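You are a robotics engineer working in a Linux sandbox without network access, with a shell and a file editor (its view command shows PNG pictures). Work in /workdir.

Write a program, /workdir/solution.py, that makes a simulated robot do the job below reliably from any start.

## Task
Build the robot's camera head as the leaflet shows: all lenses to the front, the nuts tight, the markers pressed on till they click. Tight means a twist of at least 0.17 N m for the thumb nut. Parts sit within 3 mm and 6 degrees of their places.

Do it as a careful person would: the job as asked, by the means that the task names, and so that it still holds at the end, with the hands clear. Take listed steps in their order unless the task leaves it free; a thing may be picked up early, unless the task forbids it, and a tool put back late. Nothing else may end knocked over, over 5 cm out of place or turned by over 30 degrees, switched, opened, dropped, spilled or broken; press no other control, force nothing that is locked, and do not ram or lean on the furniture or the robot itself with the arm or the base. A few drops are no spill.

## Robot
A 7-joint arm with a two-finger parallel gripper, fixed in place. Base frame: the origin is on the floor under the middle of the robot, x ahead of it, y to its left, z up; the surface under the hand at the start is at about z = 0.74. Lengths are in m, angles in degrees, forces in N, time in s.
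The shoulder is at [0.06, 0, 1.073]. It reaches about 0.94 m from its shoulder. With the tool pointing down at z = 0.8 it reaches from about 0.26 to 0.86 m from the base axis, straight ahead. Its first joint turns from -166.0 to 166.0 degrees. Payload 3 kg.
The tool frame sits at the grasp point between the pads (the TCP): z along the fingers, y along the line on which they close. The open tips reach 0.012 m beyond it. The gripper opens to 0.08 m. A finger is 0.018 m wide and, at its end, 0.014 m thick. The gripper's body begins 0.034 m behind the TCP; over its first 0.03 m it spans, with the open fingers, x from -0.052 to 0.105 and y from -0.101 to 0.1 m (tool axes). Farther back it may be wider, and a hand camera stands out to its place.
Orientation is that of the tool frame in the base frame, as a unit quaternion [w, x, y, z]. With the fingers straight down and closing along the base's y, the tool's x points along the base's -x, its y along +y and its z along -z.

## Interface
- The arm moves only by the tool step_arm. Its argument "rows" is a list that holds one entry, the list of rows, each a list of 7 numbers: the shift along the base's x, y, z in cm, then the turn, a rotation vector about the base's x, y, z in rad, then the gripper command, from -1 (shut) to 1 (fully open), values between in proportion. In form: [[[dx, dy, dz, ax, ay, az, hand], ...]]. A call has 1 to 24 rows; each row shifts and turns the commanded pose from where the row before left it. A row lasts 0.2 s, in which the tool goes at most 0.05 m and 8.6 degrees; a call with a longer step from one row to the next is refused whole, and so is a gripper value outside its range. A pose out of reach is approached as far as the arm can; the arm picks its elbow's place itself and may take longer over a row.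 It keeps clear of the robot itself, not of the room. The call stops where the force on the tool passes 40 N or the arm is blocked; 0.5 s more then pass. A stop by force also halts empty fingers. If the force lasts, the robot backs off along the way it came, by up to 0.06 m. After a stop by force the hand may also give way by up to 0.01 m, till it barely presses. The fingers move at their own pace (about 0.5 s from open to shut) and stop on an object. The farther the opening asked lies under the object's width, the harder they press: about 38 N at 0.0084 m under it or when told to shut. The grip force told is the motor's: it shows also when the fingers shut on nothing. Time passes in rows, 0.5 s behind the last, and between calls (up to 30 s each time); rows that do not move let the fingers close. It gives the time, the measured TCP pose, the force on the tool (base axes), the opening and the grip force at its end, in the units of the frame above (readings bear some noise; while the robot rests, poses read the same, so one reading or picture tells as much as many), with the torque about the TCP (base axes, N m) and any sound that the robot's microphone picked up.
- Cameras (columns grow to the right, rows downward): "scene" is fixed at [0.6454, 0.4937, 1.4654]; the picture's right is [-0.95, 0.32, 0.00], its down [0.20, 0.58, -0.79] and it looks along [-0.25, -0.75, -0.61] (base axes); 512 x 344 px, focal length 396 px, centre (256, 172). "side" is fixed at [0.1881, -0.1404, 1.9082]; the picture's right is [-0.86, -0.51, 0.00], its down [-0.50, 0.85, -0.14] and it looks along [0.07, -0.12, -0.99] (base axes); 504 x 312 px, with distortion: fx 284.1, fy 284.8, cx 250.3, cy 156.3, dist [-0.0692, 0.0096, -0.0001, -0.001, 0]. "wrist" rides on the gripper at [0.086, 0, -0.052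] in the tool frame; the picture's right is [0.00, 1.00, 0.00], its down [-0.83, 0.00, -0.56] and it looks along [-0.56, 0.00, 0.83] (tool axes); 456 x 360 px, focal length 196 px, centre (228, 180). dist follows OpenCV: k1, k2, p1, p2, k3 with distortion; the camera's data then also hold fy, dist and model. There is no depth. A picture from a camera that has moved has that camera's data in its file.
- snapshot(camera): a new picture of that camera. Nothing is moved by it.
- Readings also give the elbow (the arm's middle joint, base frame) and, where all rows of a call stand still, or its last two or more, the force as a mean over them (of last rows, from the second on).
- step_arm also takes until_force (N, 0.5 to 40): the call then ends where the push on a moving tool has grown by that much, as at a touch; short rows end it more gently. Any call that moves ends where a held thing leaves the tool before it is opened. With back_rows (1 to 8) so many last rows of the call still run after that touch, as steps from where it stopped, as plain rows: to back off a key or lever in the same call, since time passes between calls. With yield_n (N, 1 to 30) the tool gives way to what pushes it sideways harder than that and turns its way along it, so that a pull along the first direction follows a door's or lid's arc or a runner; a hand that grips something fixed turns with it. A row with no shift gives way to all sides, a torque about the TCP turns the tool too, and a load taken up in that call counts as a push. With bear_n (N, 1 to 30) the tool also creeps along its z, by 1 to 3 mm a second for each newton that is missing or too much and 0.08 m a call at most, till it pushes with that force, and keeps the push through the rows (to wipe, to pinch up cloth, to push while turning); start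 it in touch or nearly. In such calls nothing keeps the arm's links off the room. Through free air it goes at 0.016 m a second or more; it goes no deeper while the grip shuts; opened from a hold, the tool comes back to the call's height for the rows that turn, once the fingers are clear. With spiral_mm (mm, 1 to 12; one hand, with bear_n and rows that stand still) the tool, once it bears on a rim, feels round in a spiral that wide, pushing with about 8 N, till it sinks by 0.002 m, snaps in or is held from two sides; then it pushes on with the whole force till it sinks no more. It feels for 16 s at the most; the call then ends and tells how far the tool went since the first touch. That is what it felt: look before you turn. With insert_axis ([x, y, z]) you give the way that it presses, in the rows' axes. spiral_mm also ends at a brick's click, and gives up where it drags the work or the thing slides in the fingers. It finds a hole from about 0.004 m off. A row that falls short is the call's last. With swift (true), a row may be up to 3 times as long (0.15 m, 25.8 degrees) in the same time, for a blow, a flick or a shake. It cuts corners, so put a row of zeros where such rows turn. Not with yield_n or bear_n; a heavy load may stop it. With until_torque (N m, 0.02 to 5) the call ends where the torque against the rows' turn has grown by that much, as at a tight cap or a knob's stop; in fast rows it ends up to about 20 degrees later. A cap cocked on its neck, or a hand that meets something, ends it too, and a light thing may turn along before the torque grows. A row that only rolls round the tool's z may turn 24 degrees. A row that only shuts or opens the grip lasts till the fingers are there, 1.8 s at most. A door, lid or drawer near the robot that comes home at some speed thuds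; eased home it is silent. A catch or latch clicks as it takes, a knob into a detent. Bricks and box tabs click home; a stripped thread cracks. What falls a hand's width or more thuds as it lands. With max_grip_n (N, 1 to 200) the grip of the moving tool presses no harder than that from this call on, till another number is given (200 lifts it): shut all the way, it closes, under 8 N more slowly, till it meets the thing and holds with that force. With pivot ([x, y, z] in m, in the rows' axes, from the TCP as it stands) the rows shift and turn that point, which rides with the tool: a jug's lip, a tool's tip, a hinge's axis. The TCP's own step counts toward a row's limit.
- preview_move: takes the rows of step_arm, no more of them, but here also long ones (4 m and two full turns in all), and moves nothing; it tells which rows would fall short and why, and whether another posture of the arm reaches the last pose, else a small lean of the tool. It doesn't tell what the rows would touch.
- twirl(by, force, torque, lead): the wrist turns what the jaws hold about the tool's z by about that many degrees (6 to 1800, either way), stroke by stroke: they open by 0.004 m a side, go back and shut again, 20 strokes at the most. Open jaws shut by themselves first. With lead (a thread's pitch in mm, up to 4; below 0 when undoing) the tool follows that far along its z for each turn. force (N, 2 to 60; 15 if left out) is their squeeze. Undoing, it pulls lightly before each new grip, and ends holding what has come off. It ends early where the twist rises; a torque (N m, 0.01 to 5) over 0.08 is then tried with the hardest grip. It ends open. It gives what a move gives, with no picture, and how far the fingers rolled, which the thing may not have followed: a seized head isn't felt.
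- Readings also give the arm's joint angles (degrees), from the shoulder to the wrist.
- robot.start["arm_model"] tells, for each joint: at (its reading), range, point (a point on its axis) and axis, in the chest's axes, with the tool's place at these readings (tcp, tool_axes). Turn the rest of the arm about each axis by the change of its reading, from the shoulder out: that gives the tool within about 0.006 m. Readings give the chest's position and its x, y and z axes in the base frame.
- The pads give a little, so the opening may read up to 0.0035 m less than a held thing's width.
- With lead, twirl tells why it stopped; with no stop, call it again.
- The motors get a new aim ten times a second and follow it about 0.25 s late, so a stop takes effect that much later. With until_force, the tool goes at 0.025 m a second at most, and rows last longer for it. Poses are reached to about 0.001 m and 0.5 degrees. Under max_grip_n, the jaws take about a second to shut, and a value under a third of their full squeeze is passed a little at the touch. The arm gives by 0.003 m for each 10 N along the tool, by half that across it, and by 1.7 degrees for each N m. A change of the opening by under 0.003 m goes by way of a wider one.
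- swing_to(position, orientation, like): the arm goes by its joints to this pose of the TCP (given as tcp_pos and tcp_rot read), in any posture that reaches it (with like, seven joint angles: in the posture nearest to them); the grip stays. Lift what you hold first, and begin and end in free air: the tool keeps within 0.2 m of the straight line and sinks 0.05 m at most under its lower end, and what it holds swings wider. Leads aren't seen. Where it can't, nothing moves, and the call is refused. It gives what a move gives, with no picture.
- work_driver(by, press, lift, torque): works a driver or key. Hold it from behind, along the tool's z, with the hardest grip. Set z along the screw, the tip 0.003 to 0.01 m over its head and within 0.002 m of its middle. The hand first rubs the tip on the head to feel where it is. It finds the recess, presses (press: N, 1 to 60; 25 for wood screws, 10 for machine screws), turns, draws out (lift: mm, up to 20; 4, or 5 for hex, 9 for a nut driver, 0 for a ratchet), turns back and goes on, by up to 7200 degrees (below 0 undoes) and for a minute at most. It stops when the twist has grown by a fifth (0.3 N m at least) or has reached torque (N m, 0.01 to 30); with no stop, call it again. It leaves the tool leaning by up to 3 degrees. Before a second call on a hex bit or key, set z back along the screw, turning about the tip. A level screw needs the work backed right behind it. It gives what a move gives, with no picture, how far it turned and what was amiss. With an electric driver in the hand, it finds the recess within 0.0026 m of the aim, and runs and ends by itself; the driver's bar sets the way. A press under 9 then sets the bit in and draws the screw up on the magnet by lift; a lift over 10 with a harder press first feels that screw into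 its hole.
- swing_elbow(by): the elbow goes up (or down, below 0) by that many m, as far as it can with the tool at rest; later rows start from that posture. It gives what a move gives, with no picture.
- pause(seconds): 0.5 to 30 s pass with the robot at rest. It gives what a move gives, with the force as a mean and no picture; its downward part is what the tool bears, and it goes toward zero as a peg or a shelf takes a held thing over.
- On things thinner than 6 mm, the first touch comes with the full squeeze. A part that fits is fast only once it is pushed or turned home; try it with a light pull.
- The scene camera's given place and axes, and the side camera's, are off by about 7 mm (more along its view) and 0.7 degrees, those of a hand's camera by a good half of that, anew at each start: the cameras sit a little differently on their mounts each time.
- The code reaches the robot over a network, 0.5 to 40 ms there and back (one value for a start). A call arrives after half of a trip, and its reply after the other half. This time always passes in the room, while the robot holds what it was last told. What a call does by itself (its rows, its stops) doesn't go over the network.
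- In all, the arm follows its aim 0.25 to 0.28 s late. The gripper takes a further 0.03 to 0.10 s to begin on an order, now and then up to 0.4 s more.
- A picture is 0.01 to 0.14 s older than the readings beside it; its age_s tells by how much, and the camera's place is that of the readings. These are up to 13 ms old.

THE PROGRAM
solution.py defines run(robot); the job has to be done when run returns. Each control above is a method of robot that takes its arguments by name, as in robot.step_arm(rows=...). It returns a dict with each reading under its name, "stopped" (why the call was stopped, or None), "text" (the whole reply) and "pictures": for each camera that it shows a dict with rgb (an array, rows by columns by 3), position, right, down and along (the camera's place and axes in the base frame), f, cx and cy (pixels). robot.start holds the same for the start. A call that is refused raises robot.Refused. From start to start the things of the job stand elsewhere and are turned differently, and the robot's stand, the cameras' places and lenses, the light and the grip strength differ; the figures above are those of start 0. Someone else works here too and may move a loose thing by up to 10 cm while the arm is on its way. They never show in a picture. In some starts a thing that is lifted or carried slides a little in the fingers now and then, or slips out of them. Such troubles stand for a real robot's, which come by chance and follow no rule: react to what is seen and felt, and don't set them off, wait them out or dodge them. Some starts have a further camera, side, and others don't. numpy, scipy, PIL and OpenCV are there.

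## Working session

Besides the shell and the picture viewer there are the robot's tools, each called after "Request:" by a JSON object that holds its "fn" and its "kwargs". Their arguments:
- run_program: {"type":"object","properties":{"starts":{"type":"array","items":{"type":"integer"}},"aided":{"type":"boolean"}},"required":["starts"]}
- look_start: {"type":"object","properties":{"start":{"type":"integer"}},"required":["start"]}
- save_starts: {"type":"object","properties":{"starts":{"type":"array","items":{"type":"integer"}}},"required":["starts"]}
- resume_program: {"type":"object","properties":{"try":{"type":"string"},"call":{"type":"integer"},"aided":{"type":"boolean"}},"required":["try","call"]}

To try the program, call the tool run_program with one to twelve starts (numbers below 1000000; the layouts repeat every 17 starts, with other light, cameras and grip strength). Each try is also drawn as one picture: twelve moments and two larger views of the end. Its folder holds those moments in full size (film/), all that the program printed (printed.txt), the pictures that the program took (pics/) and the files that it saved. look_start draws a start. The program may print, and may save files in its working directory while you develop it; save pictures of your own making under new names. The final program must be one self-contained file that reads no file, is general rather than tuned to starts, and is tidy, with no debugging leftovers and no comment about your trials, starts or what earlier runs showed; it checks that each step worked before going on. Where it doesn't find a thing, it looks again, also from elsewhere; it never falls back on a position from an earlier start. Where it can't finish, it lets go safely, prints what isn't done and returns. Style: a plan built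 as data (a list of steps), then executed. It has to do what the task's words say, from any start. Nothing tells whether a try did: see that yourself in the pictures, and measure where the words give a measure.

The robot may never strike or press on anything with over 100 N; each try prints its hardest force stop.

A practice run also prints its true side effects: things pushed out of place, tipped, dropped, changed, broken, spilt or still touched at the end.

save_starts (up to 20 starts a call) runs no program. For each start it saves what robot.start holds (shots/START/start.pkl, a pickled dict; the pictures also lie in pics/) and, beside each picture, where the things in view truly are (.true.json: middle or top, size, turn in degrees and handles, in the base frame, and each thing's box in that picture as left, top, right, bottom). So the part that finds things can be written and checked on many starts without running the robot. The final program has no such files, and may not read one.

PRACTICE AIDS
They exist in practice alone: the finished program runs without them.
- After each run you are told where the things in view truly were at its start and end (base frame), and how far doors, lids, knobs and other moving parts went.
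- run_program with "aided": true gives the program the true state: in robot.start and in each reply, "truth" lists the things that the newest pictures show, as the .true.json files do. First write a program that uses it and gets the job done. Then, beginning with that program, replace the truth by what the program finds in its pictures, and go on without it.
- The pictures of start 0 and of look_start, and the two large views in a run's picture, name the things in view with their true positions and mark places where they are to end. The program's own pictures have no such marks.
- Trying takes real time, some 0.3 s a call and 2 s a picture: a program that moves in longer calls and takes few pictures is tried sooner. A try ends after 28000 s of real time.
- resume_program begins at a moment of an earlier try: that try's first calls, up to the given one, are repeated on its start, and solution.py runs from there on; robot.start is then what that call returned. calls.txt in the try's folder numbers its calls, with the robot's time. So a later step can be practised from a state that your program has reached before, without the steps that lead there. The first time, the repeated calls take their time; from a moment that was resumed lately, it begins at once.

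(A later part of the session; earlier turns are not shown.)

```bash
cd /workdir && cat src/e_arm.py src/f_bench.py
```

```text
# ---------------------------------------------------------------- the arm

DOWN = np.diag([-1.0, 1.0, -1.0, 1.0])
SHOULDER = np.array([0.06, 0.0, 1.073])
MAST = np.array([-0.165, 0.175])
UPPER_ARM, FOREARM, ELBOW_OFFSET, WRIST_OFFSET, HAND_LENGTH = 316.0, 384.0, 82.5, 88.0, 207.0
JOINTS = [("z", at()), ("y", at()), ("z", at(ELBOW_OFFSET, 0, UPPER_ARM)), ("y", at(-ELBOW_OFFSET, 0, FOREARM)),
          ("z", at()), ("y", at(-WRIST_OFFSET)), ("z", at(z=HAND_LENGTH))]
LOWEST, HIGHEST = np.array([[-155, -92, -155, 34, -60, -8, -198], [155, 92, 155, 171, 60, 165, 108]])
MIDRANGE = (LOWEST + HIGHEST) / 2
WRIST_SWINGS = np.array([0] + [s * a for a in (3, 6, 10, 15, 20, 26, 33, 41, 50, 60) for s in (-1, 1)])
FULL_OPENING = 80.0
EYE = np.array([86.0, 0.0, -52.0])


def azimuth(point):
    return np.degrees(np.arctan2(point[1] - SHOULDER[1], point[0] - SHOULDER[0]))


def radius(point):
    return np.hypot(*(point[:2] - SHOULDER[:2]))


def polar(r, degrees, z):
    return np.r_[SHOULDER[:2] + r * turn("z", degrees)[:2, 0], z]


def tool_pose(position, yaw, lean=0.0):
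    """Fingers down; the camera looks along the yaw, and a lean tips the fingers that way."""
    return shifted(turn("z", yaw) @ DOWN @ turn("y", -lean), position)


def reached(joints):
    """The pose of the tool at these joint angles."""
    pose = frame(SHOULDER)
    for (axis, link), angle in zip(JOINTS, joints):
        pose = pose @ turn(axis, angle) @ link
    return pose


def postures(pose):
    """Joint angles that reach the pose, one row for each of several ways that the wrist may point, and their costs."""
    flange = pose[:3, 3] - HAND_LENGTH * MM * pose[:3, 2] - SHOULDER
    sideways = np.array([-flange[1], flange[0], 0])
    across = sideways @ pose[:3, :3]
    j7 = np.arctan2(across[0], across[1]) + np.radians(WRIST_SWINGS)
    hand = pose[:3, :3] @ spins("z", -j7)
    wrist = flange + WRIST_OFFSET * MM * hand[:, :, 0]
    upper, fore = np.hypot(UPPER_ARM, ELBOW_OFFSET) * MM, np.hypot(FOREARM, ELBOW_OFFSET) * MM
    stretch = ((wrist ** 2).sum(1) - upper ** 2 - fore ** 2) / (2 * upper * fore)
    j4 = np.arccos(stretch.clip(-1, 1)) + np.arctan2(ELBOW_OFFSET, UPPER_ARM) + np.arctan2(ELBOW_OFFSET, FOREARM)
    under = MM * (ELBOW_OFFSET * (np.cos(j4) - 1) - UPPER_ARM * np.sin(j4))
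    along = MM * (ELBOW_OFFSET * np.sin(j4) + UPPER_ARM * np.cos(j4) + FOREARM)
    x, y, z = (wrist[:, None] @ hand)[:, 0].T
    j5 = np.arcsin((-y / under).clip(-1, 1))
    j6 = np.arctan2(under * np.cos(j5), along) - np.arctan2(x, z)
    arm = hand @ spins("y", -j6) @ spins("z", -j5) @ spins("y", -j4)
    side = np.where(arm[:, 2, 0] < 0, 1, -1)
    j1 = np.arctan2(side * arm[:, 1, 2], side * arm[:, 0, 2])
    j2, j3 = side * np.arccos(arm[:, 2, 2].clip(-1, 1)), np.arctan2(side * arm[:, 2, 1], -side * arm[:, 2, 0])
    joints = wrap(np.degrees([j1, j2, j3, j4, j5, j6, j7]).T - MIDRANGE) + MIDRANGE
    good = (arm[:, :, 1] @ sideways > 0) & (stretch < 1) & ((LOWEST < joints) & (joints < HIGHEST)).all(1)

    if good.any():
        elbow = arm @ (MM * np.array([ELBOW_OFFSET, 0, UPPER_ARM]))
        bulge = wrist + 75 * MM * hand[:, :, 1]
        bones = np.array([0 * elbow, elbow, bulge, flange + 0 * elbow, pose[:3, 3] - SHOULDER + 0 * elbow])[..., :2]
        spine = SHOULDER[:2] + bones[:-1] + np.multiply.outer(np.arange(6) / 5, bones[1:] - bones[:-1])
        good &= ((spine - MAST) ** 2).sum(-1).min((0, 1)) > 0.11 ** 2
    cost = (joints[:, 4] / 25) ** 2 + (arm[:, 2, 1] / 0.35) ** 2 + (joints[:, 2] / 45) ** 2
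    return joints, np.where(good, cost, np.inf)


def posture(pose):
    """The easiest joint angles that reach the pose with room to spare, and how strained they are: or None and infinity."""
    joints, costs = postures(pose)
    best = costs.argmin()
    return joints[best] if costs[best] < np.inf else None, costs[best]


def blend(a, b, share):
    """The pose on the straight way from a to b."""
    rotation = Rotation.from_rotvec(share * rotation_between(a, b)).as_matrix() @ a[:3, :3]
    return frame(a[:3, 3] + share * (b[:3, 3] - a[:3, 3]), rotation)


def straight(a, b, step=30 * MM):
    count = max(np.linalg.norm(b[:3, 3] - a[:3, 3]) / step, np.linalg.norm(rotation_between(a, b)) / 0.1, 1)
    count = int(np.ceil(count))
    return [blend(a, b, (k + 1) / count) for k in range(count)]


def apart(a, b):
    """The distance in mm and the angle in degrees between two poses."""
    return np.linalg.norm(a[:3, 3] - b[:3, 3]) / MM, np.degrees(np.linalg.norm(rotation_between(a, b)))


class Arm:
    """Moves the tool and keeps its latest readings."""

    def __init__(self, robot):
        self.robot, self.reply = robot, robot.start
        self.aim, self.opening, self.clicked = self.pose, FULL_OPENING, False

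    @property
    def pose(self):
        return frame(self.reply["tcp_pos"], Rotation.from_quat(np.roll(self.reply["tcp_rot"], -1)).as_matrix())

    @property
    def joints(self):
        return np.array(self.reply["joint angles"], float)

    @property
    def width(self):
        return self.reply["gripper_width"] / MM

    @property
    def empty(self):
        return self.opening == 0 and self.width < 3

    def call(self, control, **arguments):
        """Runs one of the robot's controls, after which the arm aims at where it stands."""
        self.reply = getattr(self.robot, control)(**arguments)
        self.aim = self.pose
        for sound in re.findall("snap|pop", str(self.reply.get("heard", ""))):
            self.clicked = sound == "snap"
        if self.empty:
            raise Mishap("the fingers have shut on nothing")
        return self.reply

    def follow(self, poses, **options):
        """Goes through the poses, one a row. Tells whether it got through without a stop."""
        hand = float(np.clip(2 * self.opening / FULL_OPENING - 1, -1, 1))
        for first in range(0, len(poses), 24):
            part = poses[first:first + 24]
            rows = [[*(100 * (b[:3, 3] - a[:3, 3])).tolist(), *rotation_between(a, b).tolist(), hand]
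                    for a, b in itertools.pairwise([self.aim, *part])]
            if self.call("step_arm", rows=[rows], **options)["stopped"]:
                return False
            self.aim = part[-1]
        return True

    def move(self, pose, step=30 * MM, **options):
        """Goes straight to the pose from where the readings say that the tool is."""
        self.aim = self.pose
        return self.follow(straight(self.aim, pose, step), **options)

    def bear(self, force, **options):
        """Presses straight down with this force."""
        self.follow([self.aim] * 8, bear_n=force, insert_axis=[0, 0, -1], **options)
        self.aim = self.pose

    def swing(self, joints):
        """Goes to this posture by the joints. Tells whether the robot found a way."""
        pose = reached(joints)
        orientation = np.roll(Rotation.from_matrix(pose[:3, :3]).as_quat(), 1)
        try:
            self.call("swing_to", position=pose[:3, 3].tolist(), orientation=orientation.tolist(), like=joints.tolist())
        except self.robot.Refused:
            return False
        if self.reply["stopped"]:
            raise Mishap("the arm was stopped in a swing")
        return True

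    def grip(self, opening, **options):
        self.opening = opening
        self.follow([self.aim], **options)


# ---------------------------------------------------------------- room for the hand

class Thing:
    """One thing on the table. It rides with its host, be that another thing or the arm."""

    def __init__(self, kind, pose, tumbled=False):
        self.kind, self.steps, self.tumbled = kind, [], tumbled
        self.lost = self.examined = False
        self.put(pose)

    def put(self, pose, host=None):
        local = pose if host is None else inverse(host.pose) @ pose
        self.host, self.local = host, frame(local[:3, 3], Rotation.from_matrix(local[:3, :3]).as_matrix())

    @property
    def pose(self):
        return self.local if self.host is None else self.host.pose @ self.local

    @property
    def middle(self):
        return apply(self.pose, self.kind.model.middle)

    @property
    def seated(self):
        return isinstance(self.host, Thing)

    @property
    def root(self):
        return self.host if self.seated else self

    def shift(self, pose):
        """Takes the thing to be at this pose, and moves the whole that it is part of along."""
        self.root.put(pose @ inverse(self.pose) @ self.root.pose)

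    def come_loose(self, pose, lost=False):
        """It may lie in any way now, about at this pose, and whatever was done with it is undone."""
        self.put(pose)
        self.steps, self.lost, self.tumbled, self.examined = [], lost, True, False


@functools.lru_cache(maxsize=256)
def hand_boxes(opening):
    """The hand as boxes in tool axes: a range in mm along x, y and z for each."""
    half = opening / 2
    slices = [(9, 0, 15.5, (3, 12)), (9, 0, 17, (-6, 3)), (10, 0, 20, (-13, -6)), (10, 1, 23, (-20, -13)),
              (10.5, 2, 26, (-34, -20))]
    fingers = [((-x, x), (s * (half + inner), s * (half + outer))[::s], z)
               for x, inner, outer, z in slices for s in (-1, 1)]
    return np.array(fingers + [((-21, 21), (-102, 102), (-60, -34)), ((-32, 32), (-102, 102), (-110, -60)),
                               ((-52, -21), (-35, 35), (-85, -46)), ((21, 107), (-20, 20), (-85, -46)),
                               ((-95, 95), (-95, 95), (-270, -110))])


def hang(tool, boxes):
    """How far the boxes reach down below the grasp point."""
    return -MM * (boxes * tool[2, :3, None]).min(2).sum(1).min()


def distances(points, boxes):
    """The distance of each point from each box."""
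    return np.sqrt((np.maximum(np.abs(points[:, None] - boxes.mean(2)) - np.ptp(boxes, axis=2) / 2, 0) ** 2).sum(2))


class Room:
    """The table and the things on it, as the hand has to keep clear of them. It shuns poses at which it has failed."""

    CELL = 16.0

    def __init__(self, skins, table, shunned=()):
        self.points, self.table, self.shunned, self.stances = np.vstack(skins), table, shunned, {}
        cells, self.cell_of = np.unique((self.points / MM / self.CELL).round(), axis=0, return_inverse=True)
        self.cells = cells * self.CELL * MM

    def headroom(self, tool, boxes):
        return (tool[2, 3] - hang(tool, boxes) - self.table) / MM

    def gap(self, tool, boxes, enough=12.0):
        """The least distance in mm, up to enough, between the boxes that ride with the tool and the things."""
        back, margin = inverse(tool), enough + 0.87 * self.CELL
        cells = apply(back, self.cells) / MM
        close = ((boxes.min((0, 2)) - margin < cells) & (cells < boxes.max((0, 2)) + margin)).all(1)
        near = distances(cells[close], boxes) < margin
        close[close] = near.any(1)
        if not close.any():
            return enough
        return min(enough, distances(apply(back, self.points[close[self.cell_of]]) / MM, boxes[near.any(0)]).min())

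    def clearance(self, tool, boxes, enough):
        """The same, the table included."""
        return min(self.gap(tool, boxes, enough), self.headroom(tool, boxes))


# ---------------------------------------------------------------- the ways in which a part can lie

def on_floor(kind, pose, floor=0.0):
    return shifted(pose, (floor - apply(pose, kind.model.corners)[:, 2].min()) * UP)


def tipped(kind, pose, axis, degrees):
    """The part tipped about a level axis, still on the floor."""
    return on_floor(kind, twist(np.r_[0, 0, 0, np.radians(degrees) * axis]) @ pose)


def middle_height(kind, pose):
    return apply(pose, kind.model.middle)[2]


def tip_between(kind, a, b):
    """By how many degrees the part is tipped from one pose to the other."""
    ups = (a @ kind.turns)[:, 2, :3]
    return np.degrees(np.arccos(np.clip((ups @ b[2, :3]).max(), -1, 1)))


@functools.cache
def rests(kind):
    """The poses in which a thing lies still on a floor, its body over the origin, the upright one first."""
    found, axes = [np.eye(4)], np.eye(3)[:1 if kind.round else 2]
    tips = [("x", 90), ("x", 180), ("x", -90), ("y", 90), ("y", -90)] if kind.grips else []
    for tip in tips:
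        pose = on_floor(kind, turn(*tip))
        for step in [2] * 45 + [0.5] * 4:
            pose = min([pose] + [tipped(kind, pose, axis, s * step) for axis in axes for s in (-1, 1)],
                       key=lambda other: middle_height(kind, other))
        firm = all(middle_height(kind, tipped(kind, pose, axis, s * 8)) > middle_height(kind, pose) for axis in axes for s in (-1, 1))
        if firm and all(tip_between(kind, pose, other) > 20 for other in found):
            found.append(shifted(pose, -apply(pose, kind.body) * [1, 1, 0]))
    return found


def rest_of(kind, pose):
    return int(np.argmin([tip_between(kind, rest, pose) for rest in rests(kind)]))


def spot_under(kind, pose):
    """The level frame on which the part, in its nearest rest, comes nearest to this pose."""
    rest = rests(kind)[rest_of(kind, pose)]
    same = max(pose @ kind.turns, key=lambda same: same[2, :3] @ rest[2, :3])
    return frame(apply(pose, kind.body)) @ turn("z", heading(same @ inverse(rest)))


def settled(kind, pose, floor):
    """The pose into which the part sinks when it is let go on a floor."""
    return on_floor(kind, spot_under(kind, pose) @ rests(kind)[rest_of(kind, pose)], floor)


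# ---------------------------------------------------------------- planning grasps and ways

Grasp = namedtuple("Grasp", "tool middle width cost")
Stance = namedtuple("Stance", "cost pose tool opening")
Route = namedtuple("Route", "cost grasp pick place final")
NO_STANCE, NO_ROUTE = Stance(np.inf, None, None, None), Route(np.inf, None, None, None, False)
HOVER, RELEASE = 35.0, 5.0
STEEPEST, DETOUR = 70.0, 8.0
# To merely move a part, the hand may stand askew to its faces: (leaning aside, turned about the vertical).
SQUARE = ((0, 0),)
SKEWS = SQUARE + tuple((s * side, s * yaw) for side, yaw in ((6, 0), (12, 0), (0, 15), (0, 30), (0, 45)) for s in (-1, 1))


def cheapest(options):
    return min(options, key=lambda option: option.cost)


@functools.cache
def grasps(kind):
    """Every way to hold a part: the tool's pose in the part's own axes."""
    found, part = [], Room([kind.skin], -1.0)
    angles = [*range(-24, 25, 6), *range(30, 331, 10)]
    for grip in kind.grips:
        axis, first = {"x": (np.eye(3)[0], -UP), "y": (np.eye(3)[1], -UP), "z": (UP, np.eye(3)[0])}[grip.axis]
        sides = (1,) if grip.axis != "z" and len(kind.turns) > 1 else (1, -1)
        for (rank, (x, z)), side, angle in itertools.product(enumerate(grip.spots), sides, angles):
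            axes = frame(np.array(grip.middle) * MM, np.c_[np.cross(side * axis, first), side * axis, first])
            tool = axes @ turn("y", angle) @ at(-x, 0, -z)
            if part.gap(tool, hand_boxes(grip.width + 6), 3.0) > 2:
                found.append(Grasp(tool, axes[:3, 3], grip.width, grip.cost + 1.5 * min(rank, 2) + abs(x)))
    return found


def lean_of(tool):
    return np.degrees(np.arccos(np.clip(-tool[..., 2, 2], -1, 1)))


def footings(kind, grasp):
    """The rests in which the grasp can leave the part on a floor, tipped no more than it takes: (tip, pose) for each."""
    found, boxes = {}, hand_boxes(grasp.width + 14)
    for (number, rest), tip in itertools.product(enumerate(rests(kind)), (0, 6, -6, 12, -12, 18, -18, 24, -24)):
        tools = rest @ kind.turns @ grasp.tool
        best = (lean_of(tools) + 500 * np.abs(tools[:, 2, 1])).argmin()
        pose, axis = rest @ kind.turns[best], tools[best, :3, 1]
        if number not in found and abs(axis[2]) < 0.1 and lean_of(tools[best]) < STEEPEST + abs(tip):
            tool = tipped(kind, pose, axis, tip) @ grasp.tool
            heights = [middle_height(kind, tipped(kind, pose, axis, share * tip)) for share in (0, 0.5, 1, 1.5, 1.6)]
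            if tool[2, 3] - hang(tool, boxes) > 1.2 * MM and (np.diff(heights) >= 0).all():
                found[number] = abs(tip), tipped(kind, pose, axis, tip)
    return found


@functools.cache
def turning_chart(kind):
    """The footings of all grasps, and for each rest how often the part must be turned over to stand upright."""
    chart = [footings(kind, grasp) for grasp in grasps(kind)]
    turns = [0] + [np.inf] * (len(rests(kind)) - 1)
    for found in chart * 3:
        for number, (tip, _) in found.items():
            if tip == 0:
                turns[number] = min(turns[number], 1 + min(turns[other] for other in found))
    return chart, turns


def lean_cost(degrees):
    return degrees / 5 + (degrees / 25) ** 2


def roll_cost(tool):
    """Grows as the last joint nears the ends of its range."""
    return (wrap(azimuth(tool[:3, 3]) - heading(tool) - 135) / 120) ** 4


def way_out(pose):
    """The line along which the hand comes to and leaves a part that has this pose."""
    axis = pose[:3, np.abs(pose[2, :3]).argmax()]
    return axis * np.sign(axis[2]) if abs(axis[2]) > 0.9 else UP


def crowding(tool, line, opening, room):
    """How tight it is for the hand along a line to this pose: infinite where there is no room."""
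    boxes = hand_boxes(opening)
    gap = min(12.0, 2.5 * room.headroom(tool, boxes) - 1.5)
    for back in (0, 10, 22, HOVER):
        gap = gap if gap < 1 else room.gap(shifted(tool, back * MM * line), boxes, gap)
    if gap < 1:
        return np.inf
    return 30 / gap - 2.5 + 30 * sum(np.less(apart(tool, pose), (8, 15)).all() for pose in room.shunned)


def breadth(kind, pose, grasp, tool):
    """How wide in mm the part is for fingers that come at it askew."""
    offsets = (apply(pose, kind.skin) - apply(pose, grasp.middle)) / MM
    return round(2 * np.abs(offsets[np.abs(offsets @ np.cross(UP, tool[:3, 1])) < 18] @ tool[:3, 1]).max())


def best_stance(kind, pose, grasp, room, margins, skews=SQUARE):
    """The best of the like ways to have the part at this pose in that grasp."""
    key = pose.tobytes(), id(grasp), margins, skews
    if key in room.stances:
        return room.stances[key]
    options, best = [], NO_STANCE
    for same, (side, yaw) in itertools.product(pose @ kind.turns, skews):
        tool = same @ grasp.tool
        if abs(tool[2, 1]) < 0.45 and lean_of(tool) < STEEPEST:
            middle = apply(same, grasp.middle)
            tool = shifted(turn("z", yaw) @ shifted(tool, -middle), middle) @ turn("x", side)
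            options.append((lean_cost(lean_of(tool)) + abs(side) + abs(yaw) / 3 + roll_cost(tool), same, tool, yaw))
    for least, same, tool, yaw in sorted(options, key=lambda option: option[0]):
        if least + 2.5 >= best.cost:
            break
        strain, line = posture(tool)[1], way_out(same)
        if strain < np.inf and posture(shifted(tool, (HOVER + 15) * MM * line))[1] < np.inf:
            width = breadth(kind, same, grasp, tool) if yaw else grasp.width
            for rank, margin in enumerate(margins):
                if least + strain + rank + 1 < best.cost and width + margin <= FULL_OPENING:
                    cost = least + strain + rank + crowding(tool, line, width + margin, room)
                    best = cheapest([best, Stance(cost, same, tool, width + margin)])
    room.stances[key] = best
    return best


def plumb(point, opening, room):
    """The best pose of the hand with its fingers straight down and its grasp point here."""
    tools = [tool_pose(point, yaw) for yaw in range(0, 360, 15)]
    return min(tools, key=lambda tool: posture(tool)[1] + roll_cost(tool) + crowding(tool, UP, opening, room))


def plan_route(kind, pose, options, room, skews=SQUARE):
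    """The best way to take a part from its pose, given options of (grasp, goal, cost)."""
    ranked, best = [], NO_ROUTE
    for grasp, goal, extra in options:
        leans = [lean_of(end @ kind.turns @ grasp.tool).min() for end in (pose, goal)]
        if max(leans) < STEEPEST:
            ranked.append((extra + grasp.cost + sum(map(lean_cost, leans)), extra + grasp.cost, grasp, goal))
    for least, cost, grasp, goal in sorted(ranked, key=lambda option: option[0]):
        if least + 4 >= best.cost:
            break
        pick = best_stance(kind, pose, grasp, room, (14, 7), skews)
        if cost + pick.cost < best.cost:
            place = best_stance(kind, goal, grasp, room, (RELEASE,))
            best = cheapest([best, Route(cost + pick.cost + place.cost, grasp, pick, place, False)])
    return best


def turning_options(kind, number, spots):
    """The options to take a part from this rest and leave it at one of the spots on a better side."""
    chart, turns = turning_chart(kind)
    for grasp, found in zip(grasps(kind), chart):
        better = [(tip, pose, turns[other]) for other, (tip, pose) in found.items() if turns[other] < turns[number]]
        if number in found and found[number][0] <= 6:
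            for (tip, pose, left), (rank, spot), yaw in itertools.product(better, enumerate(spots), range(0, 360, 45)):
                goal = shifted(turn("z", azimuth(spot) + yaw - heading(pose @ grasp.tool)) @ pose, spot)
                yield grasp, goal, tip / 3 + rank / 2 + DETOUR * left


def plan_direct(kind, pose, seat, room):
    return plan_route(kind, pose, [(grasp, seat, 0) for grasp in grasps(kind)], room)._replace(final=True)


def plan_next(kind, pose, seat, room, spots):
    """The next route for a part: into its seat or over onto a better side.

    Where it lies awkwardly for that, it is first put on a free spot, turned as suits best."""
    number = rest_of(kind, pose)
    turnings = list(turning_options(kind, number, spots))

    def onward(start):
        return plan_route(kind, start, turnings, room) if number else plan_direct(kind, start, seat, room)

    best = onward(pose)
    if best.cost < np.inf and best.pick.cost < 1.5 * DETOUR + lean_cost(min(lean_of(best.pick.tool), 50 if number else 30)):
        return best
    yaws, skews = ([0], SQUARE) if kind.round and abs(pose[2, 2]) > 0.7 else (range(0, 360, 30), SKEWS)
    for tried, spot in enumerate(spots):
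        if tried < 2 or best.cost == np.inf:
            goals = [shifted(turn("z", azimuth(spot) + yaw) @ rests(kind)[number], spot) for yaw in yaws]
            costs = [DETOUR + onward(goal).cost for goal in goals]
            options = [(grasp, goal, cost) for goal, cost in zip(goals, costs) if cost < best.cost for grasp in grasps(kind)]
            best = cheapest([best, plan_route(kind, pose, options, room, skews)])
    return best


def raised(pose, z):
    """The pose lifted to a height and drawn towards the middle of the arm's reach, as far as that eases the arm."""
    r, bearing, z = radius(pose[:3, 3]), azimuth(pose[:3, 3]), max(z, pose[2, 3])
    places = np.linspace((r, bearing), (0.55, np.clip(bearing, -90, 90)), 11)
    options = [frame(polar(*place, z), pose[:3, :3]) for place in places]
    return min(options, key=lambda higher: posture(higher)[1] + apart(higher, options[0])[0] / 80)


def swing_path(first, last):
    """Joint angles in small steps from one posture to another."""
    return np.linspace(first, last, 2 + int(np.abs(last - first) @ [0.5, 0.5, 0.3, 0.3, 0.2, 0.2, 0.15]))


def legs(path):
    """The path in pieces so short that the robot swings through each on the direct way."""
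    return np.array_split(path, 1 + int(np.abs(path[-1] - path[0])[[0, 2]].max() / 60))


def passable(poses, boxes, room, need):
    return all(room.clearance(pose, boxes, need + 1) >= need for pose in poses)


def plan_way(start, goal, boxes, room, tallest):
    """The lowest clear way between two poses, as the joint angles to swing through once the hand has risen; or None."""
    leaving, coming = (min(room.clearance(pose, boxes, 10.0) - 2, 8.0) for pose in (start, goal))
    lowest = tallest + max(hang(start, boxes), hang(goal, boxes))
    for z in lowest + np.array([0, 25, 50, 75, 100, 130, 160, 200, 250, 300, 360]) * MM:
        top, over = raised(start, z), raised(goal, z)
        (first, _), (last, _) = posture(top), posture(over)
        if first is not None and last is not None and passable(straight(start, top), boxes, room, leaving) \
                and passable(straight(goal, over), boxes, room, coming):
            path = swing_path(first, last)
            if passable(map(reached, path), boxes, room, 14.0):
                return path
    return None


def vantages(point, bearing, tilt, distance, boxes, room):
    """Poses from which the hand's camera sees the point about along this bearing and tilt, the best first."""
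    options = []
    for aside, lean, off_axis, far in itertools.product(range(-180, 180, 20), range(-30, 31, 15), (8, 22, 36), (1, 1.4, 2, 3)):
        sight = turn("y", -off_axis)[:3, 2]
        tool = tool_pose(point, bearing + aside, lean) @ at(*-(EYE + far * distance * sight))
        cost = abs(aside) / 15 + abs(lean + off_axis - tilt) / 5 + abs(lean) / 15 + abs(off_axis - 22) / 14
        options.append((cost + 6 * (far - 1) + roll_cost(tool), tool))
    return (tool for _, tool in sorted(options, key=lambda option: option[0])
            if posture(tool)[1] < 4 and passable([tool], boxes, room, 22.0))
```

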